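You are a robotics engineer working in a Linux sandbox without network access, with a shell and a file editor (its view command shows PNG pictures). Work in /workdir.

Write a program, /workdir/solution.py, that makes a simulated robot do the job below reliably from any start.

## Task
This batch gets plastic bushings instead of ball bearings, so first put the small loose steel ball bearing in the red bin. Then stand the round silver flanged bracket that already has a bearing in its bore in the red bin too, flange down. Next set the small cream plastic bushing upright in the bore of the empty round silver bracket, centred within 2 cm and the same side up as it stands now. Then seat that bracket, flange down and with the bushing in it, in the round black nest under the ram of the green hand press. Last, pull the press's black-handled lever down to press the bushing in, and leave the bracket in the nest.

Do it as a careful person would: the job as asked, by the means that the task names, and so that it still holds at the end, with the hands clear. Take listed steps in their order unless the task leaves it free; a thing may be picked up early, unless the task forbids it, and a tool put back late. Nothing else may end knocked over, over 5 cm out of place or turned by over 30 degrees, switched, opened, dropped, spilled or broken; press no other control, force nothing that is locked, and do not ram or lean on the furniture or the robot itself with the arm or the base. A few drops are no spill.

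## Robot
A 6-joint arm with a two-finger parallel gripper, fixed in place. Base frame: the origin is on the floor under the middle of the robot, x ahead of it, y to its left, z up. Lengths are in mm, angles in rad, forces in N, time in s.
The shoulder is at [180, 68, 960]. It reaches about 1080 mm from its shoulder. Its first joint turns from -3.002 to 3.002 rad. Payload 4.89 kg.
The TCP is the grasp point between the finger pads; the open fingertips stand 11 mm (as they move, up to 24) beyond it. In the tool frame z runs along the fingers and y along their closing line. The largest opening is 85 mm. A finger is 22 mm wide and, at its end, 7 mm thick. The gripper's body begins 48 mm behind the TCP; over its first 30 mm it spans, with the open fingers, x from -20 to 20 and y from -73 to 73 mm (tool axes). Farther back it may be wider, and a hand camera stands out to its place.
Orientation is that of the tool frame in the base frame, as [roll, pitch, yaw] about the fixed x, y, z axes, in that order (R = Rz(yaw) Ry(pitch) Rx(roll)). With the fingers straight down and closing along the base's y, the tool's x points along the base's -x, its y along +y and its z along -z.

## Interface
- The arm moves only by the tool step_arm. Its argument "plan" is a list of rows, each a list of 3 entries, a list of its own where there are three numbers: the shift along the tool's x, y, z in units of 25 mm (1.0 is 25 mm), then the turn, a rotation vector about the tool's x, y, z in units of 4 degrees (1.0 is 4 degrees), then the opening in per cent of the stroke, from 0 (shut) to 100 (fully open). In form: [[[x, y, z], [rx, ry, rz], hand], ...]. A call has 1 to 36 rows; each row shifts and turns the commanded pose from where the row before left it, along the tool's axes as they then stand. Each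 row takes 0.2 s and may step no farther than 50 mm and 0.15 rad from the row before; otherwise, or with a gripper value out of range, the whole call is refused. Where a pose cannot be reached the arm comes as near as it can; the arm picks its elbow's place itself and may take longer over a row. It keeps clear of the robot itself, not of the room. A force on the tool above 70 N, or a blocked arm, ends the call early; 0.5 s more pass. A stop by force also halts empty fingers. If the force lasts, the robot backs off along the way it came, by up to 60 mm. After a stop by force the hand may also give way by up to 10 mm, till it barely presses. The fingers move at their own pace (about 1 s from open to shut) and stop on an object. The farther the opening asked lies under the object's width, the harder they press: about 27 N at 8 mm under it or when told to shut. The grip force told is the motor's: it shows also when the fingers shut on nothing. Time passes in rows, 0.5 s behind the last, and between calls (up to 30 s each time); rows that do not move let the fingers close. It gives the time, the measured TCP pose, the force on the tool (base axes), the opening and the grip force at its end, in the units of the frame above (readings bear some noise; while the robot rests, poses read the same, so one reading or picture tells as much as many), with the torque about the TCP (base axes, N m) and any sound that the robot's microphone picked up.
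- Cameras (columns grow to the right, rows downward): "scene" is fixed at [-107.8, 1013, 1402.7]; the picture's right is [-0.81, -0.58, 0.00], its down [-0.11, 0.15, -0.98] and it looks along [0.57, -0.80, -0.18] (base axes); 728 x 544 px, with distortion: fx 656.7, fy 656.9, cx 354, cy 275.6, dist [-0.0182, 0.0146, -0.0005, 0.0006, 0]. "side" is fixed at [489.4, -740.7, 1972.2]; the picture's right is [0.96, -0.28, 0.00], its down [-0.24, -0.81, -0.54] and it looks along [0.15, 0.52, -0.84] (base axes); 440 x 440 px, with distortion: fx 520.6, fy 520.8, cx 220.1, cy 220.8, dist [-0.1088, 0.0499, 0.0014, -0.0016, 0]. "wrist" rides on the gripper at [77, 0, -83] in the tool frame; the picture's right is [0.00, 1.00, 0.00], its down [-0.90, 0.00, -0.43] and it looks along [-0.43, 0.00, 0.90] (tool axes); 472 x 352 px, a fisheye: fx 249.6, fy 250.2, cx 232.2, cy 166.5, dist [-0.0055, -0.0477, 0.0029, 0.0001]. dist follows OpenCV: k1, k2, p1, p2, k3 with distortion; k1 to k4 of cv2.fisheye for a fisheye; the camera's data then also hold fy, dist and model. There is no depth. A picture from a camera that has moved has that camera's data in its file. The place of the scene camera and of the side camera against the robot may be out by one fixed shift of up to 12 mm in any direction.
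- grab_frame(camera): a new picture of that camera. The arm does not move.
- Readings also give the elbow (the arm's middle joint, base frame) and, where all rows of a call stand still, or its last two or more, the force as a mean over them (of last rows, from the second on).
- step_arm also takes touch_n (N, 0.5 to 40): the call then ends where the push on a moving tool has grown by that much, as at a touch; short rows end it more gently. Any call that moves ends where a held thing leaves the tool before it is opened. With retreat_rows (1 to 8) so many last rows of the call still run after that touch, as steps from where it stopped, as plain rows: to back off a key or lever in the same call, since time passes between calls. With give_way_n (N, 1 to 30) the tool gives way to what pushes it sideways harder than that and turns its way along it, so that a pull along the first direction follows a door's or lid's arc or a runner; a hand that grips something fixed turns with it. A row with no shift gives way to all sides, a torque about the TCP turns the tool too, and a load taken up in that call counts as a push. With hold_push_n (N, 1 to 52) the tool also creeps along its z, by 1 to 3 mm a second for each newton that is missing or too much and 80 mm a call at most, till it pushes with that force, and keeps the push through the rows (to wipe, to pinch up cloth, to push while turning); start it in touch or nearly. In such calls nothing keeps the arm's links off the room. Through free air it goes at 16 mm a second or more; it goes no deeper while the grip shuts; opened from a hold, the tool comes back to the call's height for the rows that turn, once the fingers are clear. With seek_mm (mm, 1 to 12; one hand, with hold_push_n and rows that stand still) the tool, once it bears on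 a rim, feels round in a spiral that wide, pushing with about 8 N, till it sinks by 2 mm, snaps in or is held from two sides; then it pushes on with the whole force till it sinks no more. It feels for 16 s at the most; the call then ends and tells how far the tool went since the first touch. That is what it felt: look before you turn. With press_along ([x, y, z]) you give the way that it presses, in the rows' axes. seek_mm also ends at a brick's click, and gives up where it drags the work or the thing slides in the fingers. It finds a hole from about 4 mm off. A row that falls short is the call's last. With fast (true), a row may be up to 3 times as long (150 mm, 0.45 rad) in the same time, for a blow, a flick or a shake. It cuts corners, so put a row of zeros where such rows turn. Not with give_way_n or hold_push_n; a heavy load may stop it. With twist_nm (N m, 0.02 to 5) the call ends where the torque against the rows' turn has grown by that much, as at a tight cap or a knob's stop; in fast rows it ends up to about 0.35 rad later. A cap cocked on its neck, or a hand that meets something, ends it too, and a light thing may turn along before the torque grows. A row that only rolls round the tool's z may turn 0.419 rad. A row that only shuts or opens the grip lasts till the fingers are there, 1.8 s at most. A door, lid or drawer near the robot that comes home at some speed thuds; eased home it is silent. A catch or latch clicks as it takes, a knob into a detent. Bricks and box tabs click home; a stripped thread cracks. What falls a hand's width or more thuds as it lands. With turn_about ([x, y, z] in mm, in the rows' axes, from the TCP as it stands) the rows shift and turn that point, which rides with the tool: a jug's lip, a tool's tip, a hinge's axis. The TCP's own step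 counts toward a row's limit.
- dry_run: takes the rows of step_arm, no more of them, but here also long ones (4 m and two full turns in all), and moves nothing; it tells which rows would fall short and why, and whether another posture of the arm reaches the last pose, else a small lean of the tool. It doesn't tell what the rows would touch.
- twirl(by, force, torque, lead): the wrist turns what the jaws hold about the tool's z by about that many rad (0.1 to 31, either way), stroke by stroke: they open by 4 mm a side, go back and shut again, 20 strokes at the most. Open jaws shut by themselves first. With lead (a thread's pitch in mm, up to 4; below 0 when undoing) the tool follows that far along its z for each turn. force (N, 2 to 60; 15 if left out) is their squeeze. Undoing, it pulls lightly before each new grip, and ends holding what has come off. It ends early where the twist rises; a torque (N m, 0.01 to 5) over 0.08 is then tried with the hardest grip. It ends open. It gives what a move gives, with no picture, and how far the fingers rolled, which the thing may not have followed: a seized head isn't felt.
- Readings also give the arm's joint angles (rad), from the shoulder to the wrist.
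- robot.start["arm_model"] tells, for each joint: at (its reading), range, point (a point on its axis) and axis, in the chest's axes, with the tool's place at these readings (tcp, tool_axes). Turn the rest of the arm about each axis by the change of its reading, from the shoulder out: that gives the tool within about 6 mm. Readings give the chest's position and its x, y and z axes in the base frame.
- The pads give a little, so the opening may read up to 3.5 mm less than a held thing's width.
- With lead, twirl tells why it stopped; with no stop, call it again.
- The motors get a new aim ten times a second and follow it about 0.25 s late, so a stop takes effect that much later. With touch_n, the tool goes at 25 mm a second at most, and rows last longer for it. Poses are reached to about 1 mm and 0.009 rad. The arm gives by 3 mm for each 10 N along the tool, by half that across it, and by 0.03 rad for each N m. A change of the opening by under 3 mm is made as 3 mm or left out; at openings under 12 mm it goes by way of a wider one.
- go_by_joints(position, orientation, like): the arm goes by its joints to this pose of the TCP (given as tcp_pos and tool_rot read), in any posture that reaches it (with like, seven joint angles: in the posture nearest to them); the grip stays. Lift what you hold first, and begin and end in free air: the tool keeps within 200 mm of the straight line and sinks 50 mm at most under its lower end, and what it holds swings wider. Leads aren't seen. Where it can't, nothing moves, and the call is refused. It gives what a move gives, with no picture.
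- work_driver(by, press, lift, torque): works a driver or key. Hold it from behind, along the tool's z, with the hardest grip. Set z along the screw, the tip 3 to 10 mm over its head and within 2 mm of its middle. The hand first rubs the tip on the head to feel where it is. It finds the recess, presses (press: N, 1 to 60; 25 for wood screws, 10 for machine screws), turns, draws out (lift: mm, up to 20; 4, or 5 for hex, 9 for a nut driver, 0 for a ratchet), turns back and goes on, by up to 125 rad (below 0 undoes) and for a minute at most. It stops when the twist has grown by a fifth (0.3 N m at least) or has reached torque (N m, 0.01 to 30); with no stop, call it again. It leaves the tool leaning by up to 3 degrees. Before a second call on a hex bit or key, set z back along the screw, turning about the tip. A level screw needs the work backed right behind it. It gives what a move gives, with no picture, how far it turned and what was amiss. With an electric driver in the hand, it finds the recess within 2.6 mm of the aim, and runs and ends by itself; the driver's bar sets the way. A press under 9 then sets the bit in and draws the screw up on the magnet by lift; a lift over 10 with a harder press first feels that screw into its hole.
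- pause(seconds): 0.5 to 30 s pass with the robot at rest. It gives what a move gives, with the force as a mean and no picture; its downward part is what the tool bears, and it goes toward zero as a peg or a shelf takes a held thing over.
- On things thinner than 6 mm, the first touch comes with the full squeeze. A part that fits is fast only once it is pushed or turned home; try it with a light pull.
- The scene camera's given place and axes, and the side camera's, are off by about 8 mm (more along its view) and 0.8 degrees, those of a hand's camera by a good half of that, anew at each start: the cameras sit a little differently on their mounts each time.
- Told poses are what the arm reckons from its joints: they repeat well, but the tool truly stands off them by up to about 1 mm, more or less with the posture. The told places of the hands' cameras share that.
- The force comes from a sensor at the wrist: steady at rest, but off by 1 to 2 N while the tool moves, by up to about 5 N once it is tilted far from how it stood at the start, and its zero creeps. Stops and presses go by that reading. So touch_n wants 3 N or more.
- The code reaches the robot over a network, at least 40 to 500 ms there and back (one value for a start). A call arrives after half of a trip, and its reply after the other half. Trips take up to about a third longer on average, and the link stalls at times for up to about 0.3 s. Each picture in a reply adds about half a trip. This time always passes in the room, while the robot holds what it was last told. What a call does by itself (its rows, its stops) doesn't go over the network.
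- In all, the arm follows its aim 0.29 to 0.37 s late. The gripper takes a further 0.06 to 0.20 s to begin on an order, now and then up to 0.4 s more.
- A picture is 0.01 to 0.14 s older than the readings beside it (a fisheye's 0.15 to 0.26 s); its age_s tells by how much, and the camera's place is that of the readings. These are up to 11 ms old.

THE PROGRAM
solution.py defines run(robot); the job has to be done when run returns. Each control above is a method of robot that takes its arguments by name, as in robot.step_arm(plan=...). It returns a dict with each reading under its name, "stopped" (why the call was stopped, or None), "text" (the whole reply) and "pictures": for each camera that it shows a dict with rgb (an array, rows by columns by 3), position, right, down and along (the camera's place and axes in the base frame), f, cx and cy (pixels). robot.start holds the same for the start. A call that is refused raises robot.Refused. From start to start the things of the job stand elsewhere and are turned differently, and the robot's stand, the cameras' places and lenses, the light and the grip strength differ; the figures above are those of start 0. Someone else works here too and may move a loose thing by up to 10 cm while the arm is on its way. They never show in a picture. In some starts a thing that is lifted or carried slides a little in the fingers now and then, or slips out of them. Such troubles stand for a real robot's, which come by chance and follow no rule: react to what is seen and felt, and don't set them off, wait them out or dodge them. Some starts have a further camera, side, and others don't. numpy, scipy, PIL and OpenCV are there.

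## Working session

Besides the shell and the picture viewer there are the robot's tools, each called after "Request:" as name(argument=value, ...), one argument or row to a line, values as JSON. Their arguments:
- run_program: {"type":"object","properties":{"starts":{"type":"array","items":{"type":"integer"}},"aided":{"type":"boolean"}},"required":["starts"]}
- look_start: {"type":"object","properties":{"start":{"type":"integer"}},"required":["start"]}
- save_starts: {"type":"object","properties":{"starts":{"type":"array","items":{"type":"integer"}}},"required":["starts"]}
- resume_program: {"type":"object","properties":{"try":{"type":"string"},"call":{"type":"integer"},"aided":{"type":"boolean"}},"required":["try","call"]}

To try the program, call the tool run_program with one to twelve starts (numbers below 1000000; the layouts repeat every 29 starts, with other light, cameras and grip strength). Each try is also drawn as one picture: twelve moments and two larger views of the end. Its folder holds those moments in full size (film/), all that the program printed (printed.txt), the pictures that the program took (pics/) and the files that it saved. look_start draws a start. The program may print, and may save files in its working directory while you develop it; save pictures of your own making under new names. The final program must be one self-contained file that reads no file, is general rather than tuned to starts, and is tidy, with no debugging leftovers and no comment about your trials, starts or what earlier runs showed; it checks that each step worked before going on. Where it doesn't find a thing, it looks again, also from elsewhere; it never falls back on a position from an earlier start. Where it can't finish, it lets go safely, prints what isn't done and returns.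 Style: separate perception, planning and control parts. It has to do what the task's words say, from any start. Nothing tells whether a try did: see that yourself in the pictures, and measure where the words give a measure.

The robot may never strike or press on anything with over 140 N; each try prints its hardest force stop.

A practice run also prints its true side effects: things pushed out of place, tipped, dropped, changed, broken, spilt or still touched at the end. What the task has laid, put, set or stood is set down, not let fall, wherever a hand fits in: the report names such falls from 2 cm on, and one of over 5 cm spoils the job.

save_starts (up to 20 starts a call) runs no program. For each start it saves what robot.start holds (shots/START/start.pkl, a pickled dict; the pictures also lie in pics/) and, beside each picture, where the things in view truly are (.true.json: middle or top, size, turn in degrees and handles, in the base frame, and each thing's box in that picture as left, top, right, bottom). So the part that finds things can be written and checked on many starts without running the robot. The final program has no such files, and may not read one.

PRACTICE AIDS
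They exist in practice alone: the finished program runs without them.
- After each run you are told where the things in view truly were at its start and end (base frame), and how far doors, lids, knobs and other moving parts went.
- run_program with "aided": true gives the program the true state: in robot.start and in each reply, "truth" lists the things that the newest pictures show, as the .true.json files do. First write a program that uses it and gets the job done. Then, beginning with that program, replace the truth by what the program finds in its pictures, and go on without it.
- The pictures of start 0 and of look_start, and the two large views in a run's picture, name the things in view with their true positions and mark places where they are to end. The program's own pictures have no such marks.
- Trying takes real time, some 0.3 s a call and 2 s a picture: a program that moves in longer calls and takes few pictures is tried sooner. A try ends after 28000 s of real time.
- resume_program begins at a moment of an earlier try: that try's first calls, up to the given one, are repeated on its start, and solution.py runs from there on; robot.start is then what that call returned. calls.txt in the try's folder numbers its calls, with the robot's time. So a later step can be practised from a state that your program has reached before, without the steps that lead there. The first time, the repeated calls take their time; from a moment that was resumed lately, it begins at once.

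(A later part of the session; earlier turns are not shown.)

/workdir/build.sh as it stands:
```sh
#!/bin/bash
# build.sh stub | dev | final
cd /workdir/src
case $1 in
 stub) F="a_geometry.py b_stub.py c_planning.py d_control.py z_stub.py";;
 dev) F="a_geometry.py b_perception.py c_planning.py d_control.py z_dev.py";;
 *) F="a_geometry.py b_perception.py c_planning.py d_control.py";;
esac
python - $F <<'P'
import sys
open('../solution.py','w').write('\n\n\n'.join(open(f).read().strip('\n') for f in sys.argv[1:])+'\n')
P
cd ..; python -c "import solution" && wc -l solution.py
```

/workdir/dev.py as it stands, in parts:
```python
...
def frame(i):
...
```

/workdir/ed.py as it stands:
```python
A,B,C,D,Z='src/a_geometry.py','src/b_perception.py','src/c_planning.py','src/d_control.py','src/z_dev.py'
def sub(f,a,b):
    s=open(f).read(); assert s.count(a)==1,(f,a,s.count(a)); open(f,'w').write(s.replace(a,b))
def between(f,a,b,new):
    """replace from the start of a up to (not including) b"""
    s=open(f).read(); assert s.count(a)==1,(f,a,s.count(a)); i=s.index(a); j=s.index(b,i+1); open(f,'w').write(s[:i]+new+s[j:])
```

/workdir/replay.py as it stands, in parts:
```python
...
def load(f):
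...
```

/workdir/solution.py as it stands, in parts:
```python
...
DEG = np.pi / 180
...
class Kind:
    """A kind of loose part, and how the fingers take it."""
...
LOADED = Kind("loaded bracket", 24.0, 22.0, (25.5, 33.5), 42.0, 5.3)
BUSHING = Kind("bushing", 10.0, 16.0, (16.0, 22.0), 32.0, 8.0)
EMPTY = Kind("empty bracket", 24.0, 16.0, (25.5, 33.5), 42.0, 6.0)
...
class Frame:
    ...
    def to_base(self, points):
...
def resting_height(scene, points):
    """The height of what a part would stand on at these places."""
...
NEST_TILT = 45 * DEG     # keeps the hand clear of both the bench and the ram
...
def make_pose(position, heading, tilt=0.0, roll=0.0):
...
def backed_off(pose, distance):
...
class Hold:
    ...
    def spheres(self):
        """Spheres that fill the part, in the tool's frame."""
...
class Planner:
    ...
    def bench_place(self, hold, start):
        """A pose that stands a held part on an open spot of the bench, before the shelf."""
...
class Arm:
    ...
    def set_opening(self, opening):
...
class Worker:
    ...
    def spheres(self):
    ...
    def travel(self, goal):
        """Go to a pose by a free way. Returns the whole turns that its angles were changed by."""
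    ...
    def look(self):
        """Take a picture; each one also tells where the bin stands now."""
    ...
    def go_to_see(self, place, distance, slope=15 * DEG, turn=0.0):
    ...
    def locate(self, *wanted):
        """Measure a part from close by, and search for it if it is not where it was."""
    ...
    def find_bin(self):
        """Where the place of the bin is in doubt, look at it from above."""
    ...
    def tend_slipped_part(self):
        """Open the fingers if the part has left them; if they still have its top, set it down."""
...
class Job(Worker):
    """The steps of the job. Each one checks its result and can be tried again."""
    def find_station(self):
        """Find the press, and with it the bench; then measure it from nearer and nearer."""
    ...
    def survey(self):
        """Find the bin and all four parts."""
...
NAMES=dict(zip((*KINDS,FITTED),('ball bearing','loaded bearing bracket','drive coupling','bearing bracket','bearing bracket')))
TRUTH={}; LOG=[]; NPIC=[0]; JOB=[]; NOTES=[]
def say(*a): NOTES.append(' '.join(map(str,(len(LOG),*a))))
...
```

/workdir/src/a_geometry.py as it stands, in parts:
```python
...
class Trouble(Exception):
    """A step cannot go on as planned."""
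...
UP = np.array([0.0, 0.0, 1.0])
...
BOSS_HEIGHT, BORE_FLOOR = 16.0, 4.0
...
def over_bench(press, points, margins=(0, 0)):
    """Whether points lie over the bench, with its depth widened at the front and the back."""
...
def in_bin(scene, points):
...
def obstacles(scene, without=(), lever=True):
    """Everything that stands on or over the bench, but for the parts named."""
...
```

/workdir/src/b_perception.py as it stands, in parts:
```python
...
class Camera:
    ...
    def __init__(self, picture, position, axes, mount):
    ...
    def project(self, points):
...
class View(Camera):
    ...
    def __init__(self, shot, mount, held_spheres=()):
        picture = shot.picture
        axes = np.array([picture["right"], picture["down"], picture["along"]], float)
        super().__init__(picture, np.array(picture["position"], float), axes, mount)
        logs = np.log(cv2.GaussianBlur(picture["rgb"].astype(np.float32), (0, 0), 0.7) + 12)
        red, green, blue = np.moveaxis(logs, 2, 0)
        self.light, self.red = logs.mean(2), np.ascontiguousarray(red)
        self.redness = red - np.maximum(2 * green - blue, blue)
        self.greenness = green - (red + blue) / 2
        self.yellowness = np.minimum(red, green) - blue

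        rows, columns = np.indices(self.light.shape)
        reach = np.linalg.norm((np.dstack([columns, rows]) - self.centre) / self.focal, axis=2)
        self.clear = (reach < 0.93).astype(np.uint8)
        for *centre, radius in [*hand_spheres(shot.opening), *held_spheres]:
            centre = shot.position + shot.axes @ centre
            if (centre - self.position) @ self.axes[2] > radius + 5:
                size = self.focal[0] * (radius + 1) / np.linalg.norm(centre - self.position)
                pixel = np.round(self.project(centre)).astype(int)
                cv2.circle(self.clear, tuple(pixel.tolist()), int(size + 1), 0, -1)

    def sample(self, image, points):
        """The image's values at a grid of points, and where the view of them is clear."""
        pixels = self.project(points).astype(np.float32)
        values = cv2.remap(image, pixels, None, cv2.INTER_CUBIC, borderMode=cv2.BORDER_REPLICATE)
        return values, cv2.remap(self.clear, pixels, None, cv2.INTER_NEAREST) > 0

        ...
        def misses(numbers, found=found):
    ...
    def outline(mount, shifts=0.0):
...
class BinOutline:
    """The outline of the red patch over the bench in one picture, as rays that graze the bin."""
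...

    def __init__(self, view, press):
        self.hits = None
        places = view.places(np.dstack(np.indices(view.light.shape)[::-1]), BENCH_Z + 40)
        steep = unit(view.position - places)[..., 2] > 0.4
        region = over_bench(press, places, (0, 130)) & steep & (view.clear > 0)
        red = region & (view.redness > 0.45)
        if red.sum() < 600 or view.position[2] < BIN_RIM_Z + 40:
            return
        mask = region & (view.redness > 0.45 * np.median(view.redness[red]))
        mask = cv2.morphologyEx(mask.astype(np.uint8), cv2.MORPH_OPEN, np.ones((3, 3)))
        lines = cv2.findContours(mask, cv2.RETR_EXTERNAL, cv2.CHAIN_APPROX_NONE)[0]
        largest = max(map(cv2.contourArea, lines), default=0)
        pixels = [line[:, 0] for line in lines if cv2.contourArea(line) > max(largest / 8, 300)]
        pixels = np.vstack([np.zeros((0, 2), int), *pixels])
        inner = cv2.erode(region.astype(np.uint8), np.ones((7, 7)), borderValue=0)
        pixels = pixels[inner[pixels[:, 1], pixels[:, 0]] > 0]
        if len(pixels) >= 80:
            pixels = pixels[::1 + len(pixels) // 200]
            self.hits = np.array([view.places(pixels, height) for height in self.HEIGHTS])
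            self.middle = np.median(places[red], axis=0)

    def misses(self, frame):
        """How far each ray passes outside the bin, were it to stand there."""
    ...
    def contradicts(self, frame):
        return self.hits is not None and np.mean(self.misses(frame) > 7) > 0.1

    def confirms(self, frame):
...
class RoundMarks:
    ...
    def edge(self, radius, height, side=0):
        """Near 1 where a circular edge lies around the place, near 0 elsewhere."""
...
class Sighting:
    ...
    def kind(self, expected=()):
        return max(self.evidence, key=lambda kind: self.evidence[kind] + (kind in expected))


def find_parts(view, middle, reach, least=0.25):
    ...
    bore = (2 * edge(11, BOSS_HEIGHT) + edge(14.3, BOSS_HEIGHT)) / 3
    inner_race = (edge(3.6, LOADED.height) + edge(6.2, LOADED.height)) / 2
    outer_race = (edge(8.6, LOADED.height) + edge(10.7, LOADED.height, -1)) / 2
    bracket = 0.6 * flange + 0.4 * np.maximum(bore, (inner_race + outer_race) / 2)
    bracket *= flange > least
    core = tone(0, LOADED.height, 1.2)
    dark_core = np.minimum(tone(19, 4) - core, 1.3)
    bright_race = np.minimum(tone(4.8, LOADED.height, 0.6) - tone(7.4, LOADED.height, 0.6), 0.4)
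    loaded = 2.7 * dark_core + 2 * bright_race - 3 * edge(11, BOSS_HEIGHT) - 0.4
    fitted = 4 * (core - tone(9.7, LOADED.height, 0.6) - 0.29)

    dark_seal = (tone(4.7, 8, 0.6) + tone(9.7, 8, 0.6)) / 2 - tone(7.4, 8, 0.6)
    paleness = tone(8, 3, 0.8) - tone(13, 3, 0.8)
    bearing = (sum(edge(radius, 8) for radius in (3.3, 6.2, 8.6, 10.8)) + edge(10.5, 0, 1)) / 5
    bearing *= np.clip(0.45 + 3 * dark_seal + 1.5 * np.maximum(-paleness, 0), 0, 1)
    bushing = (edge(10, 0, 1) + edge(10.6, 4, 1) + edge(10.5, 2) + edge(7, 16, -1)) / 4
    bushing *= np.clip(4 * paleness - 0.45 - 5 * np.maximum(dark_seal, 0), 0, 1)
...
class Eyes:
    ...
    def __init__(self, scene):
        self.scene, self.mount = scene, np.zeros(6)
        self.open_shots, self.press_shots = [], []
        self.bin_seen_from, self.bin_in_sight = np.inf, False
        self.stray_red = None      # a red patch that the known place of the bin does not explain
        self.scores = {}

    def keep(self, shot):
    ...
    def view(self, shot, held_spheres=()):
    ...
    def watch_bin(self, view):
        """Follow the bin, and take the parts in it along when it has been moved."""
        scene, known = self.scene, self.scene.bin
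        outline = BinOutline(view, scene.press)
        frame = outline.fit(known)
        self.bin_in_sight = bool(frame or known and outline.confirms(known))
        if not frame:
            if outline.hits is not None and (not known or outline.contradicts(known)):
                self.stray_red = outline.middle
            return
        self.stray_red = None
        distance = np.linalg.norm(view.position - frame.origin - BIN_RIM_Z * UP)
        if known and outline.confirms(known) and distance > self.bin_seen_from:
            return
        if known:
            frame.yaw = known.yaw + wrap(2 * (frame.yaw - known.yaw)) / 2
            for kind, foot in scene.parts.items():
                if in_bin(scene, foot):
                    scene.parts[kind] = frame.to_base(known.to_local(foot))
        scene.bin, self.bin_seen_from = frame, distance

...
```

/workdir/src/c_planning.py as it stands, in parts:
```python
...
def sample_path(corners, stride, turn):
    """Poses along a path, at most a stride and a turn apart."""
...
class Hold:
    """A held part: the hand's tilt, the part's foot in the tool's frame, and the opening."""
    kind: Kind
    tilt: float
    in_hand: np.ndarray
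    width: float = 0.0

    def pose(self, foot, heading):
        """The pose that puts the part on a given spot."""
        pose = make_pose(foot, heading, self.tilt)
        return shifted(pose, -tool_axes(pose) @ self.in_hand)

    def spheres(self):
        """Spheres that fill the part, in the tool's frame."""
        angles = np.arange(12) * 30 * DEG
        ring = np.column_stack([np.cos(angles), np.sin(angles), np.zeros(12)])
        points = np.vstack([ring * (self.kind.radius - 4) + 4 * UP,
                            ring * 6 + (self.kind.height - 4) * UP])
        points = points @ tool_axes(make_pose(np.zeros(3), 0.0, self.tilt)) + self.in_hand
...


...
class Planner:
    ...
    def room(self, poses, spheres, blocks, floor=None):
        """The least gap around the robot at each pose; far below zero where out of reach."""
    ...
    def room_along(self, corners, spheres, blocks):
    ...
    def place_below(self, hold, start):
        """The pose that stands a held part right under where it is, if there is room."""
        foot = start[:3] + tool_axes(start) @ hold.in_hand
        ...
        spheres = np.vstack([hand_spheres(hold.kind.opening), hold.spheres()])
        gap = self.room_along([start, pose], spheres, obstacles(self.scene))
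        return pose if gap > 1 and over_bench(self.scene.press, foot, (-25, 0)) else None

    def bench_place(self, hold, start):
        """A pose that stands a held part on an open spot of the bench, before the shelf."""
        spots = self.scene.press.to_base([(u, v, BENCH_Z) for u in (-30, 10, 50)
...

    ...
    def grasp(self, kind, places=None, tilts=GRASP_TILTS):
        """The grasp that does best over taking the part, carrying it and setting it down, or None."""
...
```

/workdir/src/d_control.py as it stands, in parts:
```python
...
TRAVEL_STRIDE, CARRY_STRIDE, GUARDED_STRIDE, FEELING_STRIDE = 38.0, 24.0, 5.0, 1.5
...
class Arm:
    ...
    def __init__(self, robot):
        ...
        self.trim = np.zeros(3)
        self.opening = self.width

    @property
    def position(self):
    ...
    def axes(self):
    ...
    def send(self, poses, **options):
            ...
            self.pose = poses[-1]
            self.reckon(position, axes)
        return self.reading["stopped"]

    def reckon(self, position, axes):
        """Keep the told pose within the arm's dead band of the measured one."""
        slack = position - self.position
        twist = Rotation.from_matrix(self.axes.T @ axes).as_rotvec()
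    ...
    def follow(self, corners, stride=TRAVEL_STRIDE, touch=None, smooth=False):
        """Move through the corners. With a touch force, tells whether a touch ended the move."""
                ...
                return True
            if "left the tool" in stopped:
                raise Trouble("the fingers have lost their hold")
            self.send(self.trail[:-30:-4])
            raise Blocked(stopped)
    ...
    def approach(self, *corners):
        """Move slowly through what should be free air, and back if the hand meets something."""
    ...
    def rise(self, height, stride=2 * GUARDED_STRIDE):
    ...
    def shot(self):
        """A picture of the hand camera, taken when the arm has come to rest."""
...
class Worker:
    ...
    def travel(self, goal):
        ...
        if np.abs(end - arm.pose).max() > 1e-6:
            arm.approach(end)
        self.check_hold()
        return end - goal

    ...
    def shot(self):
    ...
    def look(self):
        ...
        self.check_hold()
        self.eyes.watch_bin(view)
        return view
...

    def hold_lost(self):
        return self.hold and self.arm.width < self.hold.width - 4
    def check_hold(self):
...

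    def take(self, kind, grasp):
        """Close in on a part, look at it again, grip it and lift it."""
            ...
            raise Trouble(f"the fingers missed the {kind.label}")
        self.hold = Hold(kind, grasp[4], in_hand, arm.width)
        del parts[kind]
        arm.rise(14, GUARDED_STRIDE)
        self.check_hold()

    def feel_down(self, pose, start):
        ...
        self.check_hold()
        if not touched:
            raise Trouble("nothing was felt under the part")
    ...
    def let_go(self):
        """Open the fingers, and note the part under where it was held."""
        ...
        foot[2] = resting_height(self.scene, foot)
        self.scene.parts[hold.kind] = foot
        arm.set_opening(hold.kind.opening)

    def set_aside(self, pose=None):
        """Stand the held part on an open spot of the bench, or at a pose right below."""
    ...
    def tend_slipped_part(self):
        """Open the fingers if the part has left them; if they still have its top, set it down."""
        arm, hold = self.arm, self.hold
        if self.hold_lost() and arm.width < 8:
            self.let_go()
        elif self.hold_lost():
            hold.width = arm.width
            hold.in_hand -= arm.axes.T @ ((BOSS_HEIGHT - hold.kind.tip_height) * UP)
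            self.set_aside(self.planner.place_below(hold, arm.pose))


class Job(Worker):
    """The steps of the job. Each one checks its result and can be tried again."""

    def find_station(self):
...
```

```bash
cd /workdir && python - <<'E'
from ed import *
# --- A: classifier, expected kind in searches
sub(B,"3 * edge(11, BOSS_HEIGHT) - 0.4","3 * edge(11, BOSS_HEIGHT) - 0.15")
sub(B,"self.evidence[kind] + (kind in expected))","self.evidence[kind] + 1.3 * (kind in expected))")
# --- B: bin outline
sub(B,'''    def __init__(self, view, press):
        self.hits = None
''','''    def __init__(self, view, scene, tolerance):
        self.hits, self.tolerance = None, tolerance
''')
sub(B,'''        region = over_bench(press, places, (0, 130)) & steep & (view.clear > 0)
''','''        clear = view.clear.copy()
        for kind, foot in scene.parts.items():      # shiny parts beside the bin mirror its red
            if not in_bin(scene, foot):
                view.blot(clear, foot + kind.height / 2 * UP, kind.radius + 4)
        region = over_bench(scene.press, places, (0, 130)) & steep & (clear > 0)
''')
sub(B,"np.mean(self.misses(frame) > 7) > 0.1","np.mean(self.misses(frame) > 7) > self.tolerance")
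between(B,"            centre = shot.position + shot.axes @ centre","    def sample(self, image",'''            self.blot(self.clear, shot.position + shot.axes @ centre, radius + 1)

    def blot(self, mask, centre, radius):
        """Take what a sphere covers out of a mask."""
        if (centre - self.position) @ self.axes[2] > radius + 4:
            size = self.focal[0] * radius / np.linalg.norm(centre - self.position)
            pixel = np.round(self.project(centre)).astype(int)
            cv2.circle(mask, tuple(pixel.tolist()), int(size + 1), 0, -1)

''')
sub(B,"        outline = BinOutline(view, scene.press)\n","        outline = BinOutline(view, scene, min(0.1 + 0.15 * self.false_alarms, 0.45))\n")
sub(B,"        self.scores = {}\n","        self.false_alarms, self.scores = 0, {}\n")
sub(B,'''        self.stray_red = None
        distance''','''        self.false_alarms += bool(self.stray_red is not None and known and outline.confirms(known))
        self.stray_red = None
        distance''')
# --- C: the arm watches the grip
sub(D,"        self.opening = self.width\n","        self.opening = self.width\n        self.gripped = 0.0       # the width of the part in the fingers, for as long as they have it\n")
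sub(D,'''            self.reckon(position, axes)
        return self.reading["stopped"]
''','''            self.reckon(position, axes)
        if self.width < self.gripped - 4 or "left the tool" in (self.reading["stopped"] or ""):
            self.gripped = 0.0
            raise Trouble("the fingers have lost their hold")
        return self.reading["stopped"]
''')
sub(D,'''            if "left the tool" in stopped:
                raise Trouble("the fingers have lost their hold")
''','')
sub(D,"            arm.approach(end)\n        self.check_hold()\n","            arm.approach(end)\n")
sub(D,"        self.check_hold()\n        self.eyes.watch_bin(view)","        self.eyes.watch_bin(view)")
between(D,"    def hold_lost(self):","    def take(self","")
sub(D,'''        self.hold = Hold(kind, grasp[4], in_hand, arm.width)
        del parts[kind]
        arm.rise(14, GUARDED_STRIDE)
        self.check_hold()
''','''        self.hold, arm.gripped = Hold(kind, grasp[4], in_hand), arm.width
        del parts[kind]
        arm.rise(14, GUARDED_STRIDE)
''')
sub(D,"        self.check_hold()\n        if not touched:","        if not touched:")
sub(D,"        self.scene.parts[hold.kind] = foot\n","        self.scene.parts[hold.kind], arm.gripped = foot, 0.0\n")
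sub(C,'''    """A held part: the hand's tilt, the part's foot in the tool's frame, and the opening."""''','''    """A held part, the hand's tilt at which it is upright, and its foot in the tool's frame."""''')
sub(C,"    width: float = 0.0\n","")
between(D,"        arm, hold = self.arm, self.hold\n        if self.hold_lost() and","\n\nclass Job",'''        arm, hold = self.arm, self.hold
        if not hold or arm.gripped:
            return
        arm.follow([])
        if arm.width < 8:
            self.let_go()
        else:
            arm.gripped = arm.width
            hold.in_hand -= arm.axes.T @ ((BOSS_HEIGHT - hold.kind.tip_height) * UP)
            self.set_aside(self.planner.place_below(hold, arm.pose))
''')
between(C,"        gap = self.room_along([start, pose], spheres, obstacles(self.scene))","\n    def bench_place",'''        gaps = self.room(sample_path([start, pose], 6.0, 0.08), spheres, obstacles(self.scene))
        free = gaps.min() > min(gaps[0] - 1, 1)
        return pose if free and over_bench(self.scene.press, foot, (-25, 0)) else None
''')
E
grep -n "check_hold\|hold_lost" src/*.py; python - <<'E'
import pickle,glob
for run,name in (('012_start12','drive coupling'),('012_start3','loaded bearing bracket')):
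    fs=sorted(glob.glob(f'/workdir/runs/{run}/p[0-9]*.pkl'),key=lambda f:(len(f),f))
    for f in fs:
        t=pickle.load(open(f,'rb'))['truth'].get(name)
        if t and t['tilt']>10: print(f,t); break
E
cat /workdir/tp.py; cd /workdir; python slips.py '01[235]*' | cut -c1-200 | head -80
```

```text
/workdir/runs/012_start12/p23.pkl {'name': 'drive coupling', 'centre': [749.0, -183.0, 759.0], 'size': [20.0, 20.0, 16.0], 'yaw': -141.0, 'tilt': 90, 'foot_top_z': [746.0, 772.0]}
/workdir/runs/012_start3/p25.pkl {'name': 'loaded bearing bracket', 'centre': [867.0, 185.0, 771.0], 'size': [48.0, 46.0, 16.0], 'yaw': 25.0, 'tilt': 125, 'foot_top_z': [745.0, 797.0]}
DISCS={'bush':((10,-8,-2,1.0),(8.5,-2,8,0.75)),'brac':((24,-2,2,1.0),(14.5,2,14,1.0),(10,14,17,1.0))}
LEANS={'bush':90*DEG,'brac':126*DEG}
def shape_points(discs,lean,bearing):
    axes=Rotation.from_euler('ZY',[bearing,lean]).as_matrix()
    angles=np.arange(36)*10*DEG; ring=np.column_stack([np.cos(angles),np.sin(angles),np.zeros(36)])
    points=np.array([np.vstack([ring*r+h*UP for h in (lo,hi)]) for r,lo,hi,_ in discs])@axes.T
    return points-points[...,2].min()*UP, axes[:,2]
def pattern_of(discs,lean,bearing,eye,step,level):
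    points,axis=shape_points(discs,lean,bearing)
    flat=(eye+(points-eye)*((level-eye[2])/(points[...,2:]-eye[2])))[...,:2]
    half=int(1.7*discs[0][0]/step); fine=3
    im=np.zeros(((2*half+1)*fine,)*2,np.float32)
    order=range(len(discs))[::1 if eye@axis>0 else -1]
    for i in order:
        cv2.fillConvexPoly(im,cv2.convexHull(np.round((flat[i]/step+half+.5)*fine-.5).astype(np.int32)),discs[i][3])
    return cv2.resize(im,(2*half+1,)*2,interpolation=cv2.INTER_AREA)
def lie_scores(view,k,middle,reach,nb=24,wc=2.5,dbg=None):
    discs=DISCS[k]; level=0.85*discs[0][0]
    step=max(0.6*np.linalg.norm(middle-view.position)/view.focal[0],discs[0][0]/20,reach/110)
    grid=level_grid(middle+level*UP,reach+2*discs[0][0],step)
    light,clear=view.sample(view.light,grid); green=view.sample(view.greenness,grid)[0]
    def off(im):
        return im-np.median(im[clear])
    if k=='bush': image=off(light)
    else: image=np.minimum(np.hypot(wc*off(green),0.3*off(light)),9)
    out=[]
    for lean,bearing in [(0,0),(np.pi,0)]+[(LEANS[k],b) for b in np.arange(nb)*2*np.pi/nb]:
        p=pattern_of(discs,lean,bearing,view.position-middle,step,level).astype(float)
        ext=cv2.dilate((p>0).astype(np.uint8),cv2.getStructuringElement(cv2.MORPH_ELLIPSE,(2*int(.4*discs[0][0]/step)+1,)*2)).astype(float)
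        s=likeness(image.astype(float),clear,p,ext)*(np.linalg.norm((grid-middle)[...,:2],axis=2)<=reach)
        at=np.unravel_index(np.argmax(s),s.shape); out.append((s[at],lean,bearing,grid[at],p))
    if dbg is not None: dbg.append((image,max(out,key=lambda o:o[0])[4]))
    return out
012_start10 123
012_start12 227
  50 BIN moved 59 held=loaded bearing bracket put_in_bin/travel/follow/send
  50 loaded bearing bracket t+2.3..8.8 z+14..100 d=[ 0.5 -0.2  3. ] w=28.6 tilt=6 z=855.0
  72 drive coupling t+2.3..7.6 z+14..40 d=[66.3 31.1 39. ] w=0.0 tilt=90 z=759.0
012_start13 133
  32 ball bearing t+2.1..6.5 z+14..101 d=[-0.1 -0.6  3. ] w=20.7 tilt=0 z=852.0
  50 loaded bearing bracket t+2.2..6.2 z+14..101 d=[-0.  -0.2  6.7] w=28.3 tilt=0 z=852.0
  52 loaded bearing bracket t+7.5..12.9 z+101..16 d=[0.1 0.1 5.3] w=22.0 tilt=1 z=762.0
  97 bearing bracket t+2.1..7.4 z+14..66 d=[4.1 0.6 1.8] w=28.3 tilt=1 z=820.0
012_start14 116
012_start18 123
012_start20 130
012_start21 117
  18 BIN moved 72 held=None survey/search/inspect/go_to_se
012_start22 116
012_start3 217
  63 loaded bearing bracket t+0.0..2.1 z+0..14 d=[ 3.5  0.2 13.5] w=21.1 tilt=0 z=758.0
  68 loaded bearing bracket t+18.2..20.2 z+19..100 d=[18.9 76.  66.7] w=0.0 tilt=126 z=775.0
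012_start4 116
012_start7 130
  50 loaded bearing bracket t+2.1..8.4 z+14..101 d=[-0.3  0.4  3.4] w=28.4 tilt=0 z=856.0
012_start9 117
013_start1 151
  61 loaded bearing bracket t+1.9..5.3 z+14..24 d=[-18.8  -7.5  29.5] w=0.0 tilt=0 z=758.0
  74 loaded bearing bracket t+2.0..4.1 z+14..101 d=[ -0.6   3.  100.6] w=0.0 tilt=0 z=758.0
013_start12 118
  36 ball bearing t+8.7..14.4 z+102..17 d=[-0.3 -0.3  2.6] w=20.7 tilt=0 z=768.0
  52 loaded bearing bracket t+2.4..10.5 z+14..101 d=[-1.4  0.5  3.5] w=28.9 tilt=2 z=855.0
013_start15 137
  50 loaded bearing bracket t+2.2..5.0 z+13..101 d=[-33.1  -3.9 101.3] w=0.0 tilt=0 z=758.0
013_start16 128
013_start17 118
013_start25 132
  33 ball bearing t+1.9..6.6 z+14..100 d=[39.5 -2.7 95.2] w=0.0 tilt=0 z=754.0
013_start26 114
  50 loaded bearing bracket t+1.9..6.5 z+14..102 d=[ 1.5 -0.2  2.3] w=28.5 tilt=2 z=857.0
013_start27 117
013_start28 127
013_start3 138
  36 ball bearing t+2.1..5.4 z+14..103 d=[ 21.3 -16.1 103.3] w=0.0 tilt=0 z=754.0
013_start5 128
  52 loaded bearing bracket t+2.1..3.9 z+14..73 d=[ 9.7  1.  72.6] w=0.0 tilt=0 z=758.0
013_start6 139
  50 loaded bearing bracket t+2.0..3.9 z+13..46 d=[ -5.4 -12.9  52.1] w=0.0 tilt=0 z=758.0
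  105 bearing bracket t+0.0..2.0 z+0..13 d=[ 9.3 -0.3  9.5] w=0.0 tilt=0 z=758.0
015_start106 115
015_start112 154
015_start113 187
015_start114 118
015_start115 115
  53 loaded bearing bracket t+9.1..15.0 z+101..17 d=[1.1 0.5 3.4] w=28.3 tilt=4 z=771.0
015_start116 126
015_start117 80
  14 BIN moved 87 held=None survey/search/inspect/go_to_se
015_start118 114
015_start119 133
  54 loaded bearing bracket t+2.0..6.2 z+14..99 d=[ 27.6 -51.4  95.6] w=0.0 tilt=0 z=758.0
015_start120 129
  93 bearing bracket t+2.0..4.7 z+13..68 d=[34.2 22.  61.5] w=0.0 tilt=0 z=758.0
015_start121 116
015_start122 115
```

```bash
cd /workdir && cat > src/z_drop.py <<'E'
def _run(robot):
    job=Job(robot); arm,pl,sc=job.arm,job.planner,job.scene
    rng=np.random.default_rng(int(abs(robot.start['pictures']['wrist']['f'])*1e4))
    job.find_station(); job.survey()
    FALL=Kind('fallen',30.,50.,(0,0),40,5)
    def true(k): return np.array(TRUTH[NAMES[k]]['centre'],float)
    for kind in (LOADED,BUSHING,EMPTY):
        try:
            job.find_bin(); job.locate(kind)
            g=pl.grasp(kind,tilts=[NEST_TILT]) if kind is EMPTY else None
            job.take(kind,pl.grasp(kind) if g is None else g)
            where=rng.choice({LOADED:['bin','bin','bench'],BUSHING:['bench'],EMPTY:['press','press','bench']}[kind])
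            for n in range(200):
                if where=='bin': spot=sc.bin.to_base([rng.uniform(-70,70),rng.uniform(-45,45),rng.uniform(850,880)])
                elif where=='press': spot=sc.press.to_base([rng.uniform(-50,30),rng.uniform(35,85),rng.uniform(835,850)])
                else: spot=pl.bench_place(job.hold,arm.pose)[:3]*[1,1,0]+[*rng.uniform(-15,15,2),rng.uniform(795,830)]
                turn=rng.uniform(60,110)*rng.choice([-1,1]) if where!='press' else rng.uniform(-10,10)
                pose=make_pose(spot,rng.uniform(-np.pi,np.pi),job.hold.tilt+turn*DEG)
                if pl.room(pose,job.spheres(),obstacles(sc),floor=0.)[0]>12 and abs(pose[4])<80*DEG:
                    try: job.travel(pose); break
                    except OutOfReach: pass
            else: job.set_aside(); continue
            job.let_go(); arm.set_opening(60); place=sc.parts.pop(kind); key=Kind(kind.label+'f',30.,50.,(0,0),40,5); sc.parts[key]=place
            arm.follow([backed_off(arm.pose,20)])
            job.go_to_see(place,260,30*DEG); job.look()
            place=true(kind); place[2]=resting_height(sc,place); sc.parts[key]=place
            say('DROP',kind.label,where,TRUTH[NAMES[kind]]); print(kind.label,where,TRUTH[NAMES[kind]]['tilt'],TRUTH[NAMES[kind]]['centre'])
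            for d,slope,turn in ((205,15,0),(190,30,-100),(190,30,20),(190,30,140),(150,15,0)):
                try: job.go_to_see(place,d,slope*DEG,turn*DEG); job.look(); say('VIEW',NPIC[0]-1,kind.label)
                except OutOfReach: say('no view',d,turn)
        except Trouble as t:
            print(kind.label,t); job.tend_slipped_part()
E
./build.sh dev && cat src/z_drop.py >> solution.py && python -c "import solution"
```

```text
1795 solution.py
```

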